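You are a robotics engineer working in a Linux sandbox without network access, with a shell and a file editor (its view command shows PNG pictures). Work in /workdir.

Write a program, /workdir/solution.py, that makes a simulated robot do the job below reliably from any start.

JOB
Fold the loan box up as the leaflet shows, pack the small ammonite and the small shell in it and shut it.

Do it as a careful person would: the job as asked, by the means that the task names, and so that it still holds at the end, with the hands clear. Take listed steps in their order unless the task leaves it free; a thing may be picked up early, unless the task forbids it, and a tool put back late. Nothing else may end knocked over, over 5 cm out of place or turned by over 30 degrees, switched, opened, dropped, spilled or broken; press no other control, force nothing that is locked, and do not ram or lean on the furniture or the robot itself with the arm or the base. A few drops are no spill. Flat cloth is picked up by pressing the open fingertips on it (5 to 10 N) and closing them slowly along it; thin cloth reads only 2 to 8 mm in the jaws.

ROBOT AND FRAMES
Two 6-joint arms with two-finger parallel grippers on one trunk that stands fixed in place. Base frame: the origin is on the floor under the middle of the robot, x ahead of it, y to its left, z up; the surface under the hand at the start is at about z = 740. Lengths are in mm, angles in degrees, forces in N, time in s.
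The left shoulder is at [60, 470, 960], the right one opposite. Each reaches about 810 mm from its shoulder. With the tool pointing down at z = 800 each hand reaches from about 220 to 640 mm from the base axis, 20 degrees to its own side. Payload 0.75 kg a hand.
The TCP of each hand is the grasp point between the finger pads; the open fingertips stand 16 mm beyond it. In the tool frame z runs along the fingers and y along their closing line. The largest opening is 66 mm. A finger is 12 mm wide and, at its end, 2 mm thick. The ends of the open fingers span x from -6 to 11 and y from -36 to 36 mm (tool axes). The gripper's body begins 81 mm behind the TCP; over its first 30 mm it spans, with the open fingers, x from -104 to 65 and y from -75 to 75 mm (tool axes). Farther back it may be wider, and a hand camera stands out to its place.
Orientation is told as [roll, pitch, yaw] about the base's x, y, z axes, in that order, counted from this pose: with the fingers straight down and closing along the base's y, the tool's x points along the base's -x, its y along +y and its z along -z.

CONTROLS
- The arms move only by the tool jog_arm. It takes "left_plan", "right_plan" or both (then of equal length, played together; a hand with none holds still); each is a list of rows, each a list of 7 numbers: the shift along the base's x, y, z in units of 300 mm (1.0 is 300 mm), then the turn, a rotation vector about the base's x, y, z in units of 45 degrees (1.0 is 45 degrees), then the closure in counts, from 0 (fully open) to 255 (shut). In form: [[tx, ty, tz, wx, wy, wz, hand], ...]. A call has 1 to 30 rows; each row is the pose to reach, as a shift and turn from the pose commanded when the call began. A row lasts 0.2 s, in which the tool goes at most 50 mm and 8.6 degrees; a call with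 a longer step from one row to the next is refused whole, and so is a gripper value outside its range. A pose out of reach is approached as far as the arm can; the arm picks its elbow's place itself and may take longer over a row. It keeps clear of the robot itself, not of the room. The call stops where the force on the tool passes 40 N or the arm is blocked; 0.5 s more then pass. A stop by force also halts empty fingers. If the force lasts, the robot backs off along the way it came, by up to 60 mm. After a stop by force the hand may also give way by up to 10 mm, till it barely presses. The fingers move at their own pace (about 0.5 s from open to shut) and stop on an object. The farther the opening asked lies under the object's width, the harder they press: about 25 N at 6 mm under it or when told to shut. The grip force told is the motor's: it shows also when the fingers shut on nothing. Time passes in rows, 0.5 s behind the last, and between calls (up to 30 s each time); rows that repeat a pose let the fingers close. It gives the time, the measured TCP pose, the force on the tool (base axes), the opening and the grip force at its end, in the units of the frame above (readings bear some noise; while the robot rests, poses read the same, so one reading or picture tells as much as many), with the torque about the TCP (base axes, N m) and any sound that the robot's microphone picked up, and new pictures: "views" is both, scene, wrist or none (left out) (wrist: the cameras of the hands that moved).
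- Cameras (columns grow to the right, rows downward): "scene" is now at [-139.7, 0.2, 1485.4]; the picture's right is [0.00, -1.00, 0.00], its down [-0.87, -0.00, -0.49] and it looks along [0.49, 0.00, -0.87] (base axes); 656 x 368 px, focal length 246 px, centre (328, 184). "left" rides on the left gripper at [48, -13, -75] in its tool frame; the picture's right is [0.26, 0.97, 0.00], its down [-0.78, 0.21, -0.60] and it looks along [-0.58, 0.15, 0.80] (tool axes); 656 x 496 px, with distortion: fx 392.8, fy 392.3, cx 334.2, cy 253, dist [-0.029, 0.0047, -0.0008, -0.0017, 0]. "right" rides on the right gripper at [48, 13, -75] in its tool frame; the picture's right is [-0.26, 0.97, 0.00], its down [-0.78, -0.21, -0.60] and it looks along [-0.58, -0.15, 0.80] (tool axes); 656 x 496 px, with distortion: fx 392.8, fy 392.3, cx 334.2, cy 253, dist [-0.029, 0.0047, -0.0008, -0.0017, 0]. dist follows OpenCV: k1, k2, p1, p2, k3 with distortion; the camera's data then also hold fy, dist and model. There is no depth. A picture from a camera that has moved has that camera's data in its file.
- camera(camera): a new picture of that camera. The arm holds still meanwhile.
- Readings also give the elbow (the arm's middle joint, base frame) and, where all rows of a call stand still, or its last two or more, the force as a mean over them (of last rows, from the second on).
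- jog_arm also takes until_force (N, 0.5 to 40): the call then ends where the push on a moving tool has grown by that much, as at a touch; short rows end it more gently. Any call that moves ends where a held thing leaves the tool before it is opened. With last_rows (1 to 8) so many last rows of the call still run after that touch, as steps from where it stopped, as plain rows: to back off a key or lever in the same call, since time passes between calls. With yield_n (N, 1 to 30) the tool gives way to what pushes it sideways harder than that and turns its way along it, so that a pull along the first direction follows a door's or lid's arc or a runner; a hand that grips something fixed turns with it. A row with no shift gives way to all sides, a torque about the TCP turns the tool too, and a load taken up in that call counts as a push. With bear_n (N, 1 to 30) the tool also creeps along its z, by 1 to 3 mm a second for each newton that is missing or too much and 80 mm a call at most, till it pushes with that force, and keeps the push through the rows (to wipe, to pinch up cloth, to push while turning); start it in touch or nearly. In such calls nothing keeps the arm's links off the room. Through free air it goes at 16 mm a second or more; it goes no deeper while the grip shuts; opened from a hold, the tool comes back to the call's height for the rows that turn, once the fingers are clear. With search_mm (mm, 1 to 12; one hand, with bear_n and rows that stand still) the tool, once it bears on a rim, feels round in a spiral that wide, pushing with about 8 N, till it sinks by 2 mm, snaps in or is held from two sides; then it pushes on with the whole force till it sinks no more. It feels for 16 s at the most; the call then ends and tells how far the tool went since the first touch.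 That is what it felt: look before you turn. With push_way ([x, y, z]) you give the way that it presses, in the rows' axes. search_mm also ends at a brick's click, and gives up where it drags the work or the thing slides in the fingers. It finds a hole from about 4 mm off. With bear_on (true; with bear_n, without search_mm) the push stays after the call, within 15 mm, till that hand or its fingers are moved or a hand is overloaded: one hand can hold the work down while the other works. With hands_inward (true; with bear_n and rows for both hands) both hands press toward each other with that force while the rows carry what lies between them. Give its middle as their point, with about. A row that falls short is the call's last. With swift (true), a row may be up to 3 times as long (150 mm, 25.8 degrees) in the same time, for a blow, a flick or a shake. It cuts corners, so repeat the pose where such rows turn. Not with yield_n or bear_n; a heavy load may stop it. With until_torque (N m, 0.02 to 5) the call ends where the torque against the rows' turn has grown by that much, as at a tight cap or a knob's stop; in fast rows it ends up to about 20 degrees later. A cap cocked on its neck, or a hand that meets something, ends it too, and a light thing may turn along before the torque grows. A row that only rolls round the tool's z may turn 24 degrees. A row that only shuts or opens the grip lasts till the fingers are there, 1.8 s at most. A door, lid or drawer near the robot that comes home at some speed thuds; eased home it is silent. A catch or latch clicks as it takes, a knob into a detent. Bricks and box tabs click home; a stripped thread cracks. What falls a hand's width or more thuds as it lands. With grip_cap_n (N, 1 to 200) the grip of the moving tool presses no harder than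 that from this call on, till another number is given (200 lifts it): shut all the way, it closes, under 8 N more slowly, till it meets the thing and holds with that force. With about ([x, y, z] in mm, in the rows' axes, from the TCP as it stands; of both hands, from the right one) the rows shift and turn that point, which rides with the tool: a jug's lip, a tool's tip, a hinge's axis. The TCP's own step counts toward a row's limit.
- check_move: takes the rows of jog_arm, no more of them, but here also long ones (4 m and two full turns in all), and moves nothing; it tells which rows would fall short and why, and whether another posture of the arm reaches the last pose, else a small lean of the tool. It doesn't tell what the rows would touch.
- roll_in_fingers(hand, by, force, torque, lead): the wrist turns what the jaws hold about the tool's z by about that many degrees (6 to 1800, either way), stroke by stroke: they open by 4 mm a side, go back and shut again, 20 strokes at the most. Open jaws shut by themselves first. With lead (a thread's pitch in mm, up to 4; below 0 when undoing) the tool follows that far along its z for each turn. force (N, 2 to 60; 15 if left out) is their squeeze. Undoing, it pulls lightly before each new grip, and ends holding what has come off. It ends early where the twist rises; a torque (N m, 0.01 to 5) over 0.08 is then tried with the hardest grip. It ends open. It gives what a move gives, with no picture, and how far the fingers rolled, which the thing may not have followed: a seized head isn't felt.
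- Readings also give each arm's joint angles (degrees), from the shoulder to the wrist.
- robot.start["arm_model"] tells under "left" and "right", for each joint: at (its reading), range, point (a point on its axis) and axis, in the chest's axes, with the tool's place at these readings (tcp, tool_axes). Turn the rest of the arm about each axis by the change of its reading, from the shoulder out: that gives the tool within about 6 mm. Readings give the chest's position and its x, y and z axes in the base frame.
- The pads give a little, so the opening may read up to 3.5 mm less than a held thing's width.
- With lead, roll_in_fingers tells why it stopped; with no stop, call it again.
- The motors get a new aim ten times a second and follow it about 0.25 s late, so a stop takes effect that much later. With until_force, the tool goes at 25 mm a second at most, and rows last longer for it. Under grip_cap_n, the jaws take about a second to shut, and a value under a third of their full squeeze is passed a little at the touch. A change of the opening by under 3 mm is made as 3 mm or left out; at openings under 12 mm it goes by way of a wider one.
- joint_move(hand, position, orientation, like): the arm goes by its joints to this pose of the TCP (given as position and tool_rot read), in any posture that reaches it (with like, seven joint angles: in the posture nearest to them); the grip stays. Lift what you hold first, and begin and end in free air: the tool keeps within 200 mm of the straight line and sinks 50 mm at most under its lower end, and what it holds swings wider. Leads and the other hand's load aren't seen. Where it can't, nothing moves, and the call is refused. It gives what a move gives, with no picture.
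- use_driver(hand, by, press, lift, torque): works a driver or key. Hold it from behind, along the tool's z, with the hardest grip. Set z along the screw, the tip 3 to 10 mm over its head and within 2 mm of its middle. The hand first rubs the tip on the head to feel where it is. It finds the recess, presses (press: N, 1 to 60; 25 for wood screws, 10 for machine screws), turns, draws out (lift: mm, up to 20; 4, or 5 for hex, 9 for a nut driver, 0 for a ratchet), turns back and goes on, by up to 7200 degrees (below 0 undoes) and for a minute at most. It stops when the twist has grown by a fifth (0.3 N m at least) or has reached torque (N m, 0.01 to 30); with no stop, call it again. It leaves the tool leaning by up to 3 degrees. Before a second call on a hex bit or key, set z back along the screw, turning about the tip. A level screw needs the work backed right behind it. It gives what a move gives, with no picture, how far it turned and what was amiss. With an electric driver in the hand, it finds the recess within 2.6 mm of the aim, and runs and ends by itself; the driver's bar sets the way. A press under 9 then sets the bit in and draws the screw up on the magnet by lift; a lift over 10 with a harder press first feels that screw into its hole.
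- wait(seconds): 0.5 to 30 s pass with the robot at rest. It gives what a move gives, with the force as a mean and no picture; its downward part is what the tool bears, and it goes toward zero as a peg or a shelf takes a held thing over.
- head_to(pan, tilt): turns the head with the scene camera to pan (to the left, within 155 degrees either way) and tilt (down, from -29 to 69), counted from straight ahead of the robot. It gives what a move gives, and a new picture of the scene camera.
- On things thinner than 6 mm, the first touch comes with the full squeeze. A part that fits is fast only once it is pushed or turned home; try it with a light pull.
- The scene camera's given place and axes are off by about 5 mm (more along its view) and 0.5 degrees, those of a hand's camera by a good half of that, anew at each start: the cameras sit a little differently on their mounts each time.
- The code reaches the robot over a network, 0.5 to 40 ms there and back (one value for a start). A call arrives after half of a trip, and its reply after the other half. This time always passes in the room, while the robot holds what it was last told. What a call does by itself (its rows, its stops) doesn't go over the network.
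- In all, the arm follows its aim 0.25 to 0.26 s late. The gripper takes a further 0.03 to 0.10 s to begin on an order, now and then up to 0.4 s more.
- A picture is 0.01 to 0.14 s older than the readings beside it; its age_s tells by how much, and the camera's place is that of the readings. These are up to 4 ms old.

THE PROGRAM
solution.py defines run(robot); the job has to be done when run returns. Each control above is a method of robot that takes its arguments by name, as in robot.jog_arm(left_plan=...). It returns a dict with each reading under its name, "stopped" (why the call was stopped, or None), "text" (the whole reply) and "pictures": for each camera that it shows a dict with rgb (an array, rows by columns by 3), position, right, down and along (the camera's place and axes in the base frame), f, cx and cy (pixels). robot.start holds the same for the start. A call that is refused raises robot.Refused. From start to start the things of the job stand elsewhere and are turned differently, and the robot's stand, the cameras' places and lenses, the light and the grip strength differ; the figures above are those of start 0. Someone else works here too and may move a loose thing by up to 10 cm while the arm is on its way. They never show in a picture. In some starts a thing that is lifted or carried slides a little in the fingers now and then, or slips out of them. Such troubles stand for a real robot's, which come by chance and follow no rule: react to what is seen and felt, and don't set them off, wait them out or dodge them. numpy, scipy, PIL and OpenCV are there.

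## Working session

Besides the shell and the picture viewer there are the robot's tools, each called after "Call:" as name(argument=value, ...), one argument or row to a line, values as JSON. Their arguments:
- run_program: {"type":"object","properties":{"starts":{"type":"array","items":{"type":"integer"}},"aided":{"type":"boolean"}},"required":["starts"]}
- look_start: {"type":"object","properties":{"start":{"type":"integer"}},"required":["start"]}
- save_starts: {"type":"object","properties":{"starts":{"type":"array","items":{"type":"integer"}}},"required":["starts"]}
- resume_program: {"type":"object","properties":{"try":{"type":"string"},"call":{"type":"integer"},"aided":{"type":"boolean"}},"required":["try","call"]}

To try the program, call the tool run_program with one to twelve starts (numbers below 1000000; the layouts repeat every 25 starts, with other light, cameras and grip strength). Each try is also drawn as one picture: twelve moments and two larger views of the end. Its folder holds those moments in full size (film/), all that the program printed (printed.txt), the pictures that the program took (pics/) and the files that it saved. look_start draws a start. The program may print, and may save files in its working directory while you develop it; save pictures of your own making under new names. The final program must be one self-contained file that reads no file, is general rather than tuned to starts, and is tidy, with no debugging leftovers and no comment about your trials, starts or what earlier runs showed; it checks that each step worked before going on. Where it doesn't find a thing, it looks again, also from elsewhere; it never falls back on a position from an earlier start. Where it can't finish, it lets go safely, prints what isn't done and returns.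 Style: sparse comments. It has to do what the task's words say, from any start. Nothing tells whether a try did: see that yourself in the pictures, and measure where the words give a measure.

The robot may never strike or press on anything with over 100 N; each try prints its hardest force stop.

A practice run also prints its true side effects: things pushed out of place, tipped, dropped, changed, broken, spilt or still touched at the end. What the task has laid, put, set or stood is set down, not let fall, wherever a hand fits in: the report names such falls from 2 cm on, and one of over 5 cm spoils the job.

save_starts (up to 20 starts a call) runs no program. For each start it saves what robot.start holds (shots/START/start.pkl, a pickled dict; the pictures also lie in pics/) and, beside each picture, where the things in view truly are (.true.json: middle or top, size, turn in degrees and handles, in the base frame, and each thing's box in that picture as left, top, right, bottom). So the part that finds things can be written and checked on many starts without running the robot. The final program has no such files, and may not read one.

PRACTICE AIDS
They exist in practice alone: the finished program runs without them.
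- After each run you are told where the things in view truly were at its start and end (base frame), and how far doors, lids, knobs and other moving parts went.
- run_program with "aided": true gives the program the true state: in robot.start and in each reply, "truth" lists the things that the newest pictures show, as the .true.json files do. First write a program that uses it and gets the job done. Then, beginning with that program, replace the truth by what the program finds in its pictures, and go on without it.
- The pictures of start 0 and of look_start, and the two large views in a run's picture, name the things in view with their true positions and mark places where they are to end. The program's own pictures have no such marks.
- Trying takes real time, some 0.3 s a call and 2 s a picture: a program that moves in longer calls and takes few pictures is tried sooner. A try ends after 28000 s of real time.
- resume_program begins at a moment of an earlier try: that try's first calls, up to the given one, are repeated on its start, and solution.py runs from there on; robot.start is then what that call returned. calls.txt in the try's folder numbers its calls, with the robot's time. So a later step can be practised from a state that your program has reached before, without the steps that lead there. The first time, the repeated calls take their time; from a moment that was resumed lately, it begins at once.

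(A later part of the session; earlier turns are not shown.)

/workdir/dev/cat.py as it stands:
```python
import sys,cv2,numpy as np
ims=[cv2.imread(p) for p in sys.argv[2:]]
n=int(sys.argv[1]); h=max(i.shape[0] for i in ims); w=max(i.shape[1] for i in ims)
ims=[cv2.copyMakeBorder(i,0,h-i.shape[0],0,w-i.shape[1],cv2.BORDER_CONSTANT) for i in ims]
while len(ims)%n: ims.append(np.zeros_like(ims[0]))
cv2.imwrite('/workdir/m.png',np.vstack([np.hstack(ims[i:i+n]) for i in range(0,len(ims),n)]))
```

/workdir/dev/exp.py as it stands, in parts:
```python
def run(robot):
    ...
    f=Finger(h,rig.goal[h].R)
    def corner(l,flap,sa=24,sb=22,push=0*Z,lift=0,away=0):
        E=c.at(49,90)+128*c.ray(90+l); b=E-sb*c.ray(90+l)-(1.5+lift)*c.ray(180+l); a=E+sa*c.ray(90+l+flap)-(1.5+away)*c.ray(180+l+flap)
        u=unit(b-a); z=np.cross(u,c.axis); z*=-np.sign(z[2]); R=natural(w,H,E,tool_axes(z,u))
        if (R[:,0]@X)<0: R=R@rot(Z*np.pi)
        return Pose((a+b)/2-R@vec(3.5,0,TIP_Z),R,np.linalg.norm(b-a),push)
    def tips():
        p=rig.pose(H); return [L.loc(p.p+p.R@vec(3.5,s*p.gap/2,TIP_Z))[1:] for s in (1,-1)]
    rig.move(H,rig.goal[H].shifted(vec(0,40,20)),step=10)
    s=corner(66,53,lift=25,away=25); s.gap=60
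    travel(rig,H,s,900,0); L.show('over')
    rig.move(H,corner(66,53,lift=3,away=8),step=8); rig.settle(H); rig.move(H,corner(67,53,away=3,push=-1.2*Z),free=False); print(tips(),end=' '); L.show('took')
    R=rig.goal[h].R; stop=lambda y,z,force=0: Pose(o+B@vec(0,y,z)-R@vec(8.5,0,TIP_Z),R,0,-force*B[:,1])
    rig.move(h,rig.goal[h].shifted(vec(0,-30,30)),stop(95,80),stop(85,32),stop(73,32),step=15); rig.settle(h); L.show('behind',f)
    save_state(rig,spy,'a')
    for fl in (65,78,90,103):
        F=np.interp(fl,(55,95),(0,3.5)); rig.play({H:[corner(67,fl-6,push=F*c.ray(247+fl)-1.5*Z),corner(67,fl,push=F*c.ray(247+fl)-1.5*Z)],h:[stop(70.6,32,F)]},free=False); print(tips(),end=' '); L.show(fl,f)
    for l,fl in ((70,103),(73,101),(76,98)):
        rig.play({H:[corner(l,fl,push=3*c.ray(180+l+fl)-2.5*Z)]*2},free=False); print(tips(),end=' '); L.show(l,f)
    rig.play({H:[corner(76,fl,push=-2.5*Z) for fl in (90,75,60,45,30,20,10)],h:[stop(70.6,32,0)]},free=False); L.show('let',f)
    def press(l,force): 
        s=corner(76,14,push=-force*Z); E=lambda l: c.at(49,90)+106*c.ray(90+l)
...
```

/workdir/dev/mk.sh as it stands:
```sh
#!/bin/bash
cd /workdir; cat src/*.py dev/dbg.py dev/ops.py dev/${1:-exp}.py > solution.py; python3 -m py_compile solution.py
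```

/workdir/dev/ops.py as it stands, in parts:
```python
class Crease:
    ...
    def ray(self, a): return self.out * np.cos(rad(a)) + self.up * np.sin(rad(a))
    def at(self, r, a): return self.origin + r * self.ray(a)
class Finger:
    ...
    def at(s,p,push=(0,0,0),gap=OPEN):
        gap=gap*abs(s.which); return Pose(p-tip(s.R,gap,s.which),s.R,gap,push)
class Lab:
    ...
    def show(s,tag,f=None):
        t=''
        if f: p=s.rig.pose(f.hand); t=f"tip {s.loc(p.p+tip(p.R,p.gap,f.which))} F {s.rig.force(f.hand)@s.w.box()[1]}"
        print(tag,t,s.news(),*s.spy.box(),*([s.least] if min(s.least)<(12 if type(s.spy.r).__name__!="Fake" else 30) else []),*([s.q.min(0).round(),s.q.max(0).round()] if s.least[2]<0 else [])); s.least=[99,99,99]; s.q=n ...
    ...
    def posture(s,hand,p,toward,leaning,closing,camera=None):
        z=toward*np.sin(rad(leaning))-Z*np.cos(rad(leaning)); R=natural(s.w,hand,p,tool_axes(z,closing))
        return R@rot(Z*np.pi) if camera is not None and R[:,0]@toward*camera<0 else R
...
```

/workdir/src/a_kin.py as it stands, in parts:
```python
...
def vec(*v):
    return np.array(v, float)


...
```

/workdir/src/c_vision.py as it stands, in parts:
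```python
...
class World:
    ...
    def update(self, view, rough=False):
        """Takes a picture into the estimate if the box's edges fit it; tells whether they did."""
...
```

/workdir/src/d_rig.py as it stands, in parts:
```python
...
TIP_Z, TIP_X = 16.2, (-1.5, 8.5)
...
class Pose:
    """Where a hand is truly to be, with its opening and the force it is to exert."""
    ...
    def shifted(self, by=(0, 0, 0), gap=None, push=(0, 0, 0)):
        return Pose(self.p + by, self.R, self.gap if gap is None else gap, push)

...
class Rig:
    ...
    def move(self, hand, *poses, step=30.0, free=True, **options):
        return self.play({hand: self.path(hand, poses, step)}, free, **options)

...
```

```bash
cd /workdir && python3 - <<'E'
s=open('dev/exp.py').read()
s=s.replace("if (R[:,0]@X)<0:","if (R[:,0]@X)>0:")
s=s.replace("    rig.move(H,rig.goal[H].shifted(vec(0,40,20)),step=10)\n",'''    rig.move(H,rig.goal[H].shifted(vec(0,40,20)),step=10)
    def push(b,l,leaning=45,force=1.2,rho=100):
        R=L.posture(h,c.origin,-c.out,leaning,c.axis,-1); corner=R@vec(np.interp(b+l,(120,150),(-1.5,8.5)),0,TIP_Z)
        return Pose(c.at(49,b)+rho*c.ray(b+l)-1.5*c.ray(b+l+90)-corner,R,0,force*c.ray(b+l+90))
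    rig.move(h,push(90,66,52,2,70),step=5,free=False); L.show('slid',f)
''')
open('dev/exp.py','w').write(s)
E
dev/mk.sh && python3 dev/fake.py 2>&1 | cut -c1-200 | sed 's/\[360.0, -92.0, 741.0\] -170.0 0//' | tail -30
```

```text
slid tip [-0.   5.8 78.8] F [ 0.2  0.2 -0.2]   [86.1 99.  16.4]
over    [-3.  99.  35.1]
[array([-71.8,  90.9]), array([-27.9,  91.8])] took    [ 4.4 99.  34.5]
behind tip [-0. 73. 32.] F [ 0.2  0.2 -0.2]   [25.4 99.  21.3]
STATE a call 6
[array([-67.6,  84.1]), array([-27.9,  91.8])] 65 tip [-0.  70.6 32. ] F [ 0.2  0.2 -0.2]   [58.8 99.  21.1]
[array([-63.7,  80.2]), array([-27.9,  91.8])] 78 tip [-0.  70.6 32. ] F [ 0.2  0.2 -0.2]   [73.1 99.  21.1]
[array([-59.5,  77.5]), array([-27.9,  91.8])] 90 tip [ 0.  70.6 32. ] F [ 0.2  0.2 -0.2]   [83.3 99.  21.1]
[array([-54.4,  75.6]), array([-27.9,  91.8])] 103 tip [-0.  70.6 32. ] F [ 0.2  0.2 -0.2]   [93.4 99.  21.1]
[array([-55.6,  69.1]), array([-30. ,  86.7])] 70 tip [-0.  70.6 32. ] F [ 0.2  0.2 -0.2]   [99.  99.  25.8]
[array([-57.3,  62.7]), array([-31.8,  81.4])] 73 tip [-0.  70.6 32. ] F [ 0.2  0.2 -0.2]   [99.  99.  25.4]
[array([-59.1,  56.3]), array([-33.4,  76.1])] 76 tip [-0.  70.6 32. ] F [ 0.2  0.2 -0.2]   [99.  99.  25.2]
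let tip [-0.  70.6 32. ] F [ 0.2  0.2 -0.2]   [47.3 99.  21.1]
90    [51.6 99.  30. ]
press    [71.9 99.  29.3]
off   
end    [83.4 99.  23.7]
later   
```

```bash
cd /workdir && sed -i 's/s=corner(66,53,lift=25,away=25); s.gap=60/s=corner(66,53,lift=25,away=25); s.gap=50; s.p=s.p+Y*8/; s/push(90,66,52,2,70)/push(90,66,56,2,66)/' dev/exp.py && dev/mk.sh && python3 dev/fake.py 2>&1 | cut -c1-200 | head -3
```

```text
slid tip [ 0.   9.4 77.2] F [ 0.2  0.2 -0.2]  [360.0, -92.0, 741.0] -170.0 0 [86.1 99.  16.5]
over   [360.0, -92.0, 741.0] -170.0 0 [19.8 99.  35.1]
[array([-71.8,  90.9]), array([-27.9,  91.8])] took   [360.0, -92.0, 741.0] -170.0 0 [17.7 99.  34.5]
```

Call:
resume_program(
  try="044_start1",
  call=401,
  aided=true,
)

```text
start 1: the program ran to its end; ended at 954 s after 31 calls; force stops 0; side effects: none; picture: runs/046_start1/film.png
truly, at the start (base frame, mm): loan box middle [360.0, -92.0, 741.0], turned -170.0 degrees; small ammonite middle [420.0, 243.0, 751.0], turned -99.0 degrees; loan box inside top [360.0, -94.0, 743.0], turned -170.0 degrees; small shell middle [359.0, 117.0, 751.0], turned 174.0 degrees; loan box right side middle [255.0, -110.0, 741.0], turned to -0.0 degrees (shut 90.0, open 0.0); loan box back wall middle [376.0, -184.0, 741.0], turned to -0.0 degrees (shut 90.0, open 0.0); loan box front wall middle [343.0, 1.0, 741.0], turned to -0.0 degrees (shut 90.0, open 0.0); loan box right back ear middle [271.0, -202.0, 741.0], turned to 0.0 degrees (shut 90.0, open 0.0); loan box wall top middle [339.0, 28.0, 741.0], turned to -0.0 degrees (shut 90.0, open 0.0); loan box right front ear middle [239.0, -17.0, 741.0], turned to -0.0 degrees (shut 90.0, open 0.0); loan box left side middle [464.0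, -73.0, 741.0], turned to -0.0 degrees (shut 90.0, open 0.0); loan box inner wall middle [334.0, 55.0, 741.0], turned to 0.0 degrees (shut 90.0, open 0.0); loan box left back ear middle [480.0, -165.0, 741.0], turned to 0.0 degrees (shut 90.0, open 0.0); loan box left front ear middle [448.0, 20.0, 741.0], turned to -0.0 degrees (shut 90.0, open 0.0); loan box lid middle [391.0, -271.0, 741.0], turned to 0.0 degrees (shut 90.0, open 0.0); loan box right lid wing middle [298.0, -291.0, 741.0], turned to 0.0 degrees (shut 90.0, open 0.0)
truly, at the end (base frame, mm): loan box middle [396.0, 99.0, 742.0], turned -179.0 degrees; small ammonite middle [430.0, 320.0, 751.0], turned -99.0 degrees; small shell middle [332.0, 300.0, 751.0], turned 176.0 degrees; loan box wall top middle [394.0, 165.0, 791.0], turned to 89.8 degrees (shut 90.0, open 0.0); loan box front wall middle [394.0, 168.0, 766.0], turned to 89.4 degrees (shut 90.0, open 0.0); loan box inner wall middle [394.0, 161.0, 766.0], turned to 89.4 degrees (shut 90.0, open 0.0); loan box lid flap middle [394.0, 157.0, 765.0], turned to 84.6 degrees (shut 90.0, open 0.0); loan box back wall middle [397.0, 29.0, 766.0], turned to 87.6 degrees (shut 90.0, open 0.0); loan box lid middle [396.0, 92.0, 788.0], turned to 95.1 degrees (shut 90.0, open 0.0); loan box right back ear middle [343.0, 32.0, 766.0], turned to 89.4 degrees (shut 90.0, open 0.0); loan box right lid wing middle [319.0, 92.0, 769.0], turned to 89.3 degrees (shut 90.0, open 0.0); loan box right side middle [314.0, 97.0, 766.0], turned to 89.7 degrees (shut 90.0, open 0.0); loan box left lid wing middle [472.0, 96.0, 769.0], turned to 93.2 degrees (shut 90.0, open 0.0); loan box left side middle [477.0, 101.0, 766.0], turned to 89.7 degrees (shut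 90.0, open 0.0); box leaflet middle [750.0, -147.0, 873.0], turned -88.0 degrees
truly, parts that move: loan box right side turns from 90 (shut) to 0 (open) degrees: -0 at the start, -0 to 89.7 on the way, 89.7 at the end; loan box back wall turns from 90 (shut) to 0 (open) degrees: -0 at the start, -0 to 87.6 on the way, 87.6 at the end; loan box front wall turns from 90 (shut) to 0 (open) degrees: -0 at the start, -0 to 89.4 on the way, 89.4 at the end; loan box right back ear turns from 90 (shut) to 0 (open) degrees: 0 at the start, 0 to 89.4 on the way, 89.4 at the end; loan box wall top turns from 90 (shut) to 0 (open) degrees: -0 at the start, -0 to 89.8 on the way, 89.8 at the end; loan box right front ear turns from 90 (shut) to 0 (open) degrees: -0 at the start, -0 to -0 on the way, -0 at the end; loan box left side turns from 90 (shut) to 0 (open) degrees: -0 at the start, -0 to 89.7 on the way, 89.7 at the end; loan box inner wall turns from 90 (shut) to 0 (open) degrees: 0 at the start, 0 to 89.4 on the way, 89.4 at the end
slid tip [ 0.6  5.8 75.3] F [-2.3 -3.1  0.4] lid=69 lid flap=53 wall top=90 front wall=89 inner wall=89 rlid wing=89 rside=89 [396.0, 84.0, 741.0] -179.0 0
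over   [396.0, 84.0, 741.0] -179.0 0
[array([-73.3,  91. ]), array([-29.6,  91.7])] took   [396.0, 84.0, 741.0] -179.0 0
behind tip [ 0.4 71.7 32.3] F [-2.3 -2.3 -2. ] lid=65 lid flap=56 [397.0, 91.0, 741.0] -179.0 0
STATE a call 14
[array([-70.9,  83.6]), array([-30.7,  91.2])] 65 tip [-1.7 71.2 31. ] F [1.1 4.  1.6] lid=68 lid flap=67 [396.0, 92.0, 741.0] -179.0 0
[array([-67.4,  78.2]), array([-30.7,  89.7])] 78 tip [-2.3 71.3 30.7] F [1.9 5.1 2.1] lid=69 lid flap=82 [396.0, 92.0, 741.0] -179.0 0
[array([-62.7,  76.3]), array([-29.8,  91.1])] 90 tip [-2.8 70.  30.3] F [2.5 6.9 0.7] lid flap=99 [396.0, 94.0, 741.0] -179.0 0
[array([-56.5,  76.2]), array([-30. ,  92.3])] 103 tip [-2.8 70.1 30.3] F [1.3 5.6 0.8] lid=70 lid flap=115 [397.0, 94.0, 741.0] -179.0 0
[array([-58.2,  68.1]), array([-32.5,  85.5])] 70 tip [-2.8 70.  30.3] F [1.  3.9 1.1] lid=72 lid flap=112 [397.0, 95.0, 741.0] -179.0 0
[array([-58.9,  61.6]), array([-33.6,  80. ])] 73 tip [-2.7 70.  30.3] F [0.6 3.8 0.4] lid=76 lid flap=113 [397.0, 95.0, 741.0] -179.0 0
[array([-60.1,  54.7]), array([-35.4,  73.4])] 76 tip [-2.6 69.9 30.3] F [1.6 4.  1.7] lid=79 lid flap=112 [397.0, 95.0, 741.0] -179.0 0
let tip [-1.8 68.2 30.8] F [-0.1  0.2  2.6] lid=80 lid flap=93 [396.0, 98.0, 741.0] -179.0 0
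90  lid=94 lid flap=85 rside=90 [396.0, 99.0, 741.0] -179.0 0
press  lid=95 [396.0, 99.0, 741.0] -179.0 0
off   [396.0, 99.0, 742.0] -179.0 0
end  back wall=88 llid wing=93 lside=90 [396.0, 99.0, 742.0] -179.0 0
later  rback ear=89 [396.0, 99.0, 742.0] -179.0 0
```

```bash
cd /workdir && ls runs/046_start1/pics runs/046_start1/film | tail -20 && python3 dev/cat.py 2 $(ls runs/046_start1/pics/*left.png | tail -1) $(ls runs/046_start1/film/* | tail -1)
```

```text
runs/046_start1/film:
00_875s.png
01_875s.png
02_875s.png
03_923s.png
04_923s.png
05_923s.png
06_923s.png
07_923s.png
08_923s.png
09_954s.png
10_954s.png
11_954s.png

runs/046_start1/pics:
496_left.json
496_left.png
498_left.json
498_left.png
```

View /workdir/m.png

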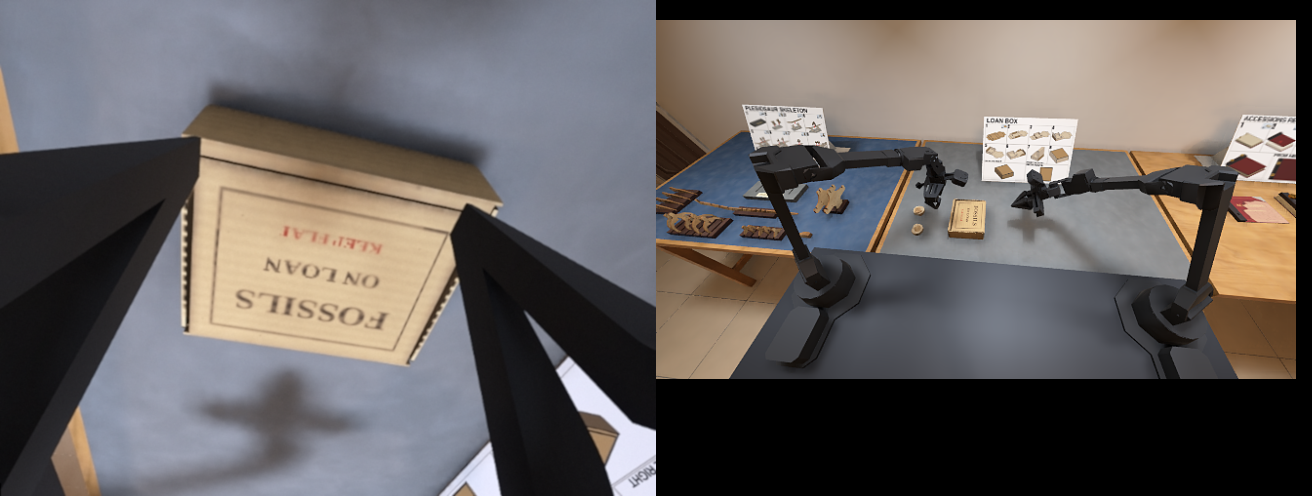

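```bash
cd /workdir && cp dev/exp.py dev/exp_tuck.py && cat dev/calib.py dev/collect.py dev/top.py; python3 - <<'E'
import json,glob,collections
c=collections.Counter()
for s in range(25):
    d={}
    for f in glob.glob(f'shots/{s}/pics/*.true.json'):
        for t in json.load(open(f))['things']: d[t['name']]=t
    c.update(n for n in d if not n.startswith('loan box '))
    g=lambda n: (d[n]['centre'][:2],d[n].get('yaw')) if n in d else None
    print(s,g('loan box'),g('small ammonite'),g('small shell'),g('box leaflet'))
print(c)
E
```

```text
from mosaic import *
np.set_printoptions(precision=2,suppress=True,linewidth=200)
C=pickle.load(open('dev/bacams.pkl','rb'))
def data(st,h):
    T=np.load('dev/truepose.npy')[st]; L=pickle.load(open(f'runs/004_start{st}/log.pkl','rb')); D=[]
    for c,(s,k),e in C:
        r=L[k]
        if s!=st or r['tag']!=h or e>.15: continue
        R=Rz(T[2]); pc=R@c['position']+[T[0],T[1],742]; Rc=R@np.stack([c['right'],c['down'],c['along']],1)
        g=r['pictures'][h]; p,Rr=np.array(r[h+'_position']),rpy2R(r[h+'_tool_rot'])
        q=ik(h,p,Rr); D.append(dict(q=q,dq=q-qread(L[k-1],h),pc=pc,Rc=Rc,mp=Rr.T@(g['position']-p),mR=Rr.T@np.stack([g['right'],g['down'],g['along']],1),qc=ik(h,*r['cmd'][h]),tq=np.array(r[h+'_contact_force'])))
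    return D
def grav(h,q):
    p,R,O,A=fk(h,q,True); g=np.array([0,0,-9.81e-3])
    ms=[(.8,(O[1]+O[2])/2,2),(.75,(O[2]+O[3])/2,3),(.9,O[3]+R@[-15,0,90],6)]
    return np.array([sum(A[j]@np.cross(c-O[j],m*g) for m,c,n in ms if j<n) for j in range(6)])
if __name__=='__main__':
  for st in(1,8):
    for h in SIDE:
        D=data(st,h); mp=np.mean([d['mp'] for d in D],0); mR=Rot.from_matrix([d['mR'] for d in D]).mean().as_matrix()
        for d in D: d['g']=grav(h,d['q'])
        if st==1: print(mp,Rot.from_matrix(mR).as_rotvec().round(4).tolist())
        for name,use in(('off',()),('off+g',('g',)),('off+g+sg',('g','sg')),('off+g+dir',('g','dir')),('off+sin',('sin',)),('all',('g','sg','dir','sin'))):
            def res(x,out=False):
                o=[]
                for d in D:
                    dq=x[:6]+('g' in use)*x[12:18]*d['g']+('sg' in use)*x[18:24]*np.tanh(d['g']/.05)+('dir' in use)*x[24:30]*np.sign(d['dq'])+('sin' in use)*(x[30:36]*np.sin(d['q'])+x[36:42]*np.cos(d['q']))
                    p,R=fk(h,d['q']+np.radians(dq)); Rt=d['Rc']@(mR@Rot.from_rotvec(np.radians(x[6:9])).as_matrix()).T; pt=d['pc']-Rt@(mp+x[9:12])
                    o.append([*(pt-p),*np.degrees(Rot.from_matrix(Rt@R.T).as_rotvec())])
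                o=np.array(o)
                return o if out else np.r_[(o*[1,1,1,3,3,3]).ravel(),x*.1]
            if not use: print(st,h,len(D),'raw',np.sqrt((res(np.zeros(42),True)**2).mean(0)))
            x=least_squares(res,np.zeros(42),loss='soft_l1').x; print('  ',name,np.sqrt((res(x,True)**2).mean(0)),x[:6],x[6:12] if name=='all' else '',*[x[12+6*i:18+6*i] for i,u in enumerate(('g','sg','dir','sin','sin')) if u in use])
CAMP={'left':np.array([47.7,-12.3,-74.4]),'right':np.array([47.6,12.6,-74.9])}
CAMA={'left':np.array([-0.5765,0.153,0.8026]),'right':np.array([-0.5765,-0.152,0.8026])}
def tiltR(az,tilt,yaw):
    az=np.radians(az); return Rot.from_rotvec(np.radians(tilt)*np.array([np.sin(az),-np.cos(az),0])).as_matrix()@Rz(np.radians(yaw))@R0
def okq(q): return q is not None and abs(q[3])<2.6 and 0.3<q[4]<2.1 and abs(q[5])<2.9 and q[1]<1.15 and q[2]>0.4
def run(robot):
    b=B(robot); rng=np.random.default_rng(1); log=[]
    def rec(tag):
        r=dict(b.last); r['tag']=tag; r['cmd']=dict(b.cmd); log.append(r)
    rec('start')
    box=[t for t in robot.start['truth'] if t['name']=='loan box'][0]['centre']
    park={'left':([280,330,1000],rpy2R([0,0,0])),'right':([280,-400,1000],rpy2R([0,0,0]))}
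    b.move(**park,views='both'); rec('park')
    for h in('right','left'):
        n=0
        while n<22:
            R=tiltR(SIDE[h]*rng.uniform(20,130),rng.uniform(0,45),rng.uniform(-110,110)+SIDE[h]*40)
            tgt=np.array(box)+[rng.uniform(-30,30),rng.uniform(-100,50),0]
            a=R@(CAMA[h]+[0.15,0,0.1]); a/=np.linalg.norm(a)
            if a[2]>-0.65: continue
            p=tgt-a*rng.uniform(170,330)-R@CAMP[h]
            if not(790<p[2]<1020 and 290<p[0]<480): continue
            p0,Rc=b.cmd[h]; w=Rot.from_matrix(R@Rc.T).as_rotvec()
            qs=[ik(h,p0+(p-p0)*t,Rot.from_rotvec(w*t).as_matrix()@Rc) for t in np.linspace(0,1,12)]
            if not all(map(okq,qs)) or np.abs(np.diff(qs,axis=0)).max()>0.5: continue
            if (p-R[:,2]*120)[0]<290 and p[2]<880: continue
            b.move(**{h:(p,R,0)},views='wrist'); rec(h); n+=1
        b.move(**{h:([380,-100*SIDE[h],900],rpy2R([0,0,0]))})
        for g in(0,60,120,180,255):
            b.move(**{h:(*b.cmd[h],g)},hold=4,views='wrist'); rec(h+'grip')
        b.move(**{h:(*park[h],0)})
    pickle.dump(log,open('log.pkl','wb'))
import pickle,numpy as np,cv2
def proj(c,P):
    d=P-c['position']; z=d@c['along']; x=d@c['right']/z; y=d@c['down']/z
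    if c.get('dist') is not None:
        k1,k2,p1,p2,k3=c['dist']; r=x*x+y*y; g=1+k1*r+k2*r*r
        x,y=x*g+2*p1*x*y+p2*(r+2*x*x),y*g+p1*(r+2*y*y)+2*p2*x*y
    return np.stack([c['f']*x+c['cx'],c.get('fy',c['f'])*y+c['cy']],-1)
if __name__=='__main__':
  ims=[]
  for i in range(25):
    c=pickle.load(open(f'shots/{i}/start.pkl','rb'))['pictures']['scene']
    X,Y=np.meshgrid(np.arange(900,150,-3.),np.arange(550,-650,-3.),indexing='ij')
    uv=proj(c,np.stack([X,Y,X*0+740],-1)).astype(np.float32)
    im=cv2.remap(c['rgb'][...,::-1],uv[...,0],uv[...,1],cv2.INTER_LINEAR)
    for x in range(200,900,100): cv2.line(im,(0,(900-x)//3),(8,(900-x)//3),(0,255,255))
    cv2.line(im,(0,(900-500)//3),(400,(900-500)//3),(0,160,0)); cv2.line(im,(550//3,0),(550//3,250),(0,160,0))
    cv2.putText(im,str(i),(12,20),0,.7,(0,255,255),2); ims.append(im)
  cv2.imwrite('m.png',np.vstack([np.hstack(ims[i*5:i*5+5]) for i in range(5)]))
0 ([353.0, -214.0], 37.0) ([370.0, 270.0], -174.0) ([322.0, 154.0], -172.0) None
1 ([360.0, -92.0], -170.0) ([420.0, 243.0], -99.0) ([359.0, 117.0], 174.0) None
2 ([461.0, -87.0], 144.0) ([480.0, 168.0], -65.0) ([332.0, 170.0], 50.0) None
3 ([355.0, -44.0], 139.0) ([650.0, -152.0], -87.0) ([574.0, 100.0], 157.0) ([632.0, -460.0], -136.0)
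4 ([440.0, -141.0], 144.0) ([320.0, 226.0], -29.0) ([393.0, 120.0], -149.0) None
5 ([426.0, -197.0], 149.0) ([410.0, 97.0], 84.0) ([279.0, -17.0], 37.0) None
6 ([380.0, -123.0], 174.0) ([440.0, 81.0], 108.0) ([581.0, 101.0], -70.0) None
7 ([385.0, -104.0], 143.0) ([427.0, 163.0], 103.0) ([495.0, 255.0], -82.0) None
8 ([367.0, -132.0], 171.0) ([269.0, 115.0], -74.0) ([348.0, 226.0], -105.0) None
9 ([348.0, -144.0], -156.0) ([455.0, 72.0], -34.0) ([522.0, -41.0], -1.0) None
10 ([310.0, -188.0], 174.0) ([330.0, 113.0], 116.0) ([389.0, 36.0], 71.0) None
11 ([257.0, -97.0], 171.0) ([329.0, 214.0], 16.0) ([422.0, 246.0], -40.0) ([607.0, -61.0], -93.0)
12 ([341.0, -188.0], 162.0) ([362.0, 81.0], -10.0) ([377.0, 148.0], 13.0) None
13 ([381.0, -114.0], 170.0) ([437.0, 128.0], -32.0) ([558.0, 146.0], 85.0) None
14 ([275.0, -99.0], 161.0) ([335.0, 208.0], -67.0) ([407.0, 313.0], -27.0) ([693.0, -71.0], -78.0)
15 ([369.0, -97.0], -143.0) ([306.0, 183.0], -149.0) ([500.0, 206.0], 143.0) None
16 ([240.0, -86.0], -176.0) ([463.0, 155.0], 53.0) ([336.0, 112.0], -106.0) None
17 ([324.0, -149.0], -164.0) ([446.0, 137.0], 57.0) ([458.0, 223.0], -159.0) None
18 ([443.0, -95.0], -173.0) ([357.0, 101.0], 70.0) ([273.0, 88.0], -39.0) None
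19 ([388.0, -184.0], -164.0) ([450.0, 83.0], 82.0) ([532.0, 149.0], 141.0) None
20 ([301.0, -240.0], 152.0) ([393.0, 13.0], -108.0) ([286.0, 118.0], -23.0) ([693.0, -249.0], -108.0)
21 ([312.0, -139.0], -170.0) ([502.0, 131.0], 180.0) ([287.0, 142.0], 12.0) None
22 ([401.0, -141.0], -165.0) ([516.0, 196.0], -52.0) ([423.0, 180.0], -3.0) None
23 ([358.0, -119.0], -156.0) ([390.0, 88.0], 67.0) ([515.0, 119.0], 16.0) None
24 ([358.0, 67.0], -165.0) ([508.0, 311.0], -34.0) ([267.0, 336.0], -38.0) None
Counter({'loan box': 25, 'small ammonite': 25, 'small shell': 25, 'box leaflet': 4})
```

```bash
cd /workdir && python3 dev/top.py
```

```text
(no output)
```

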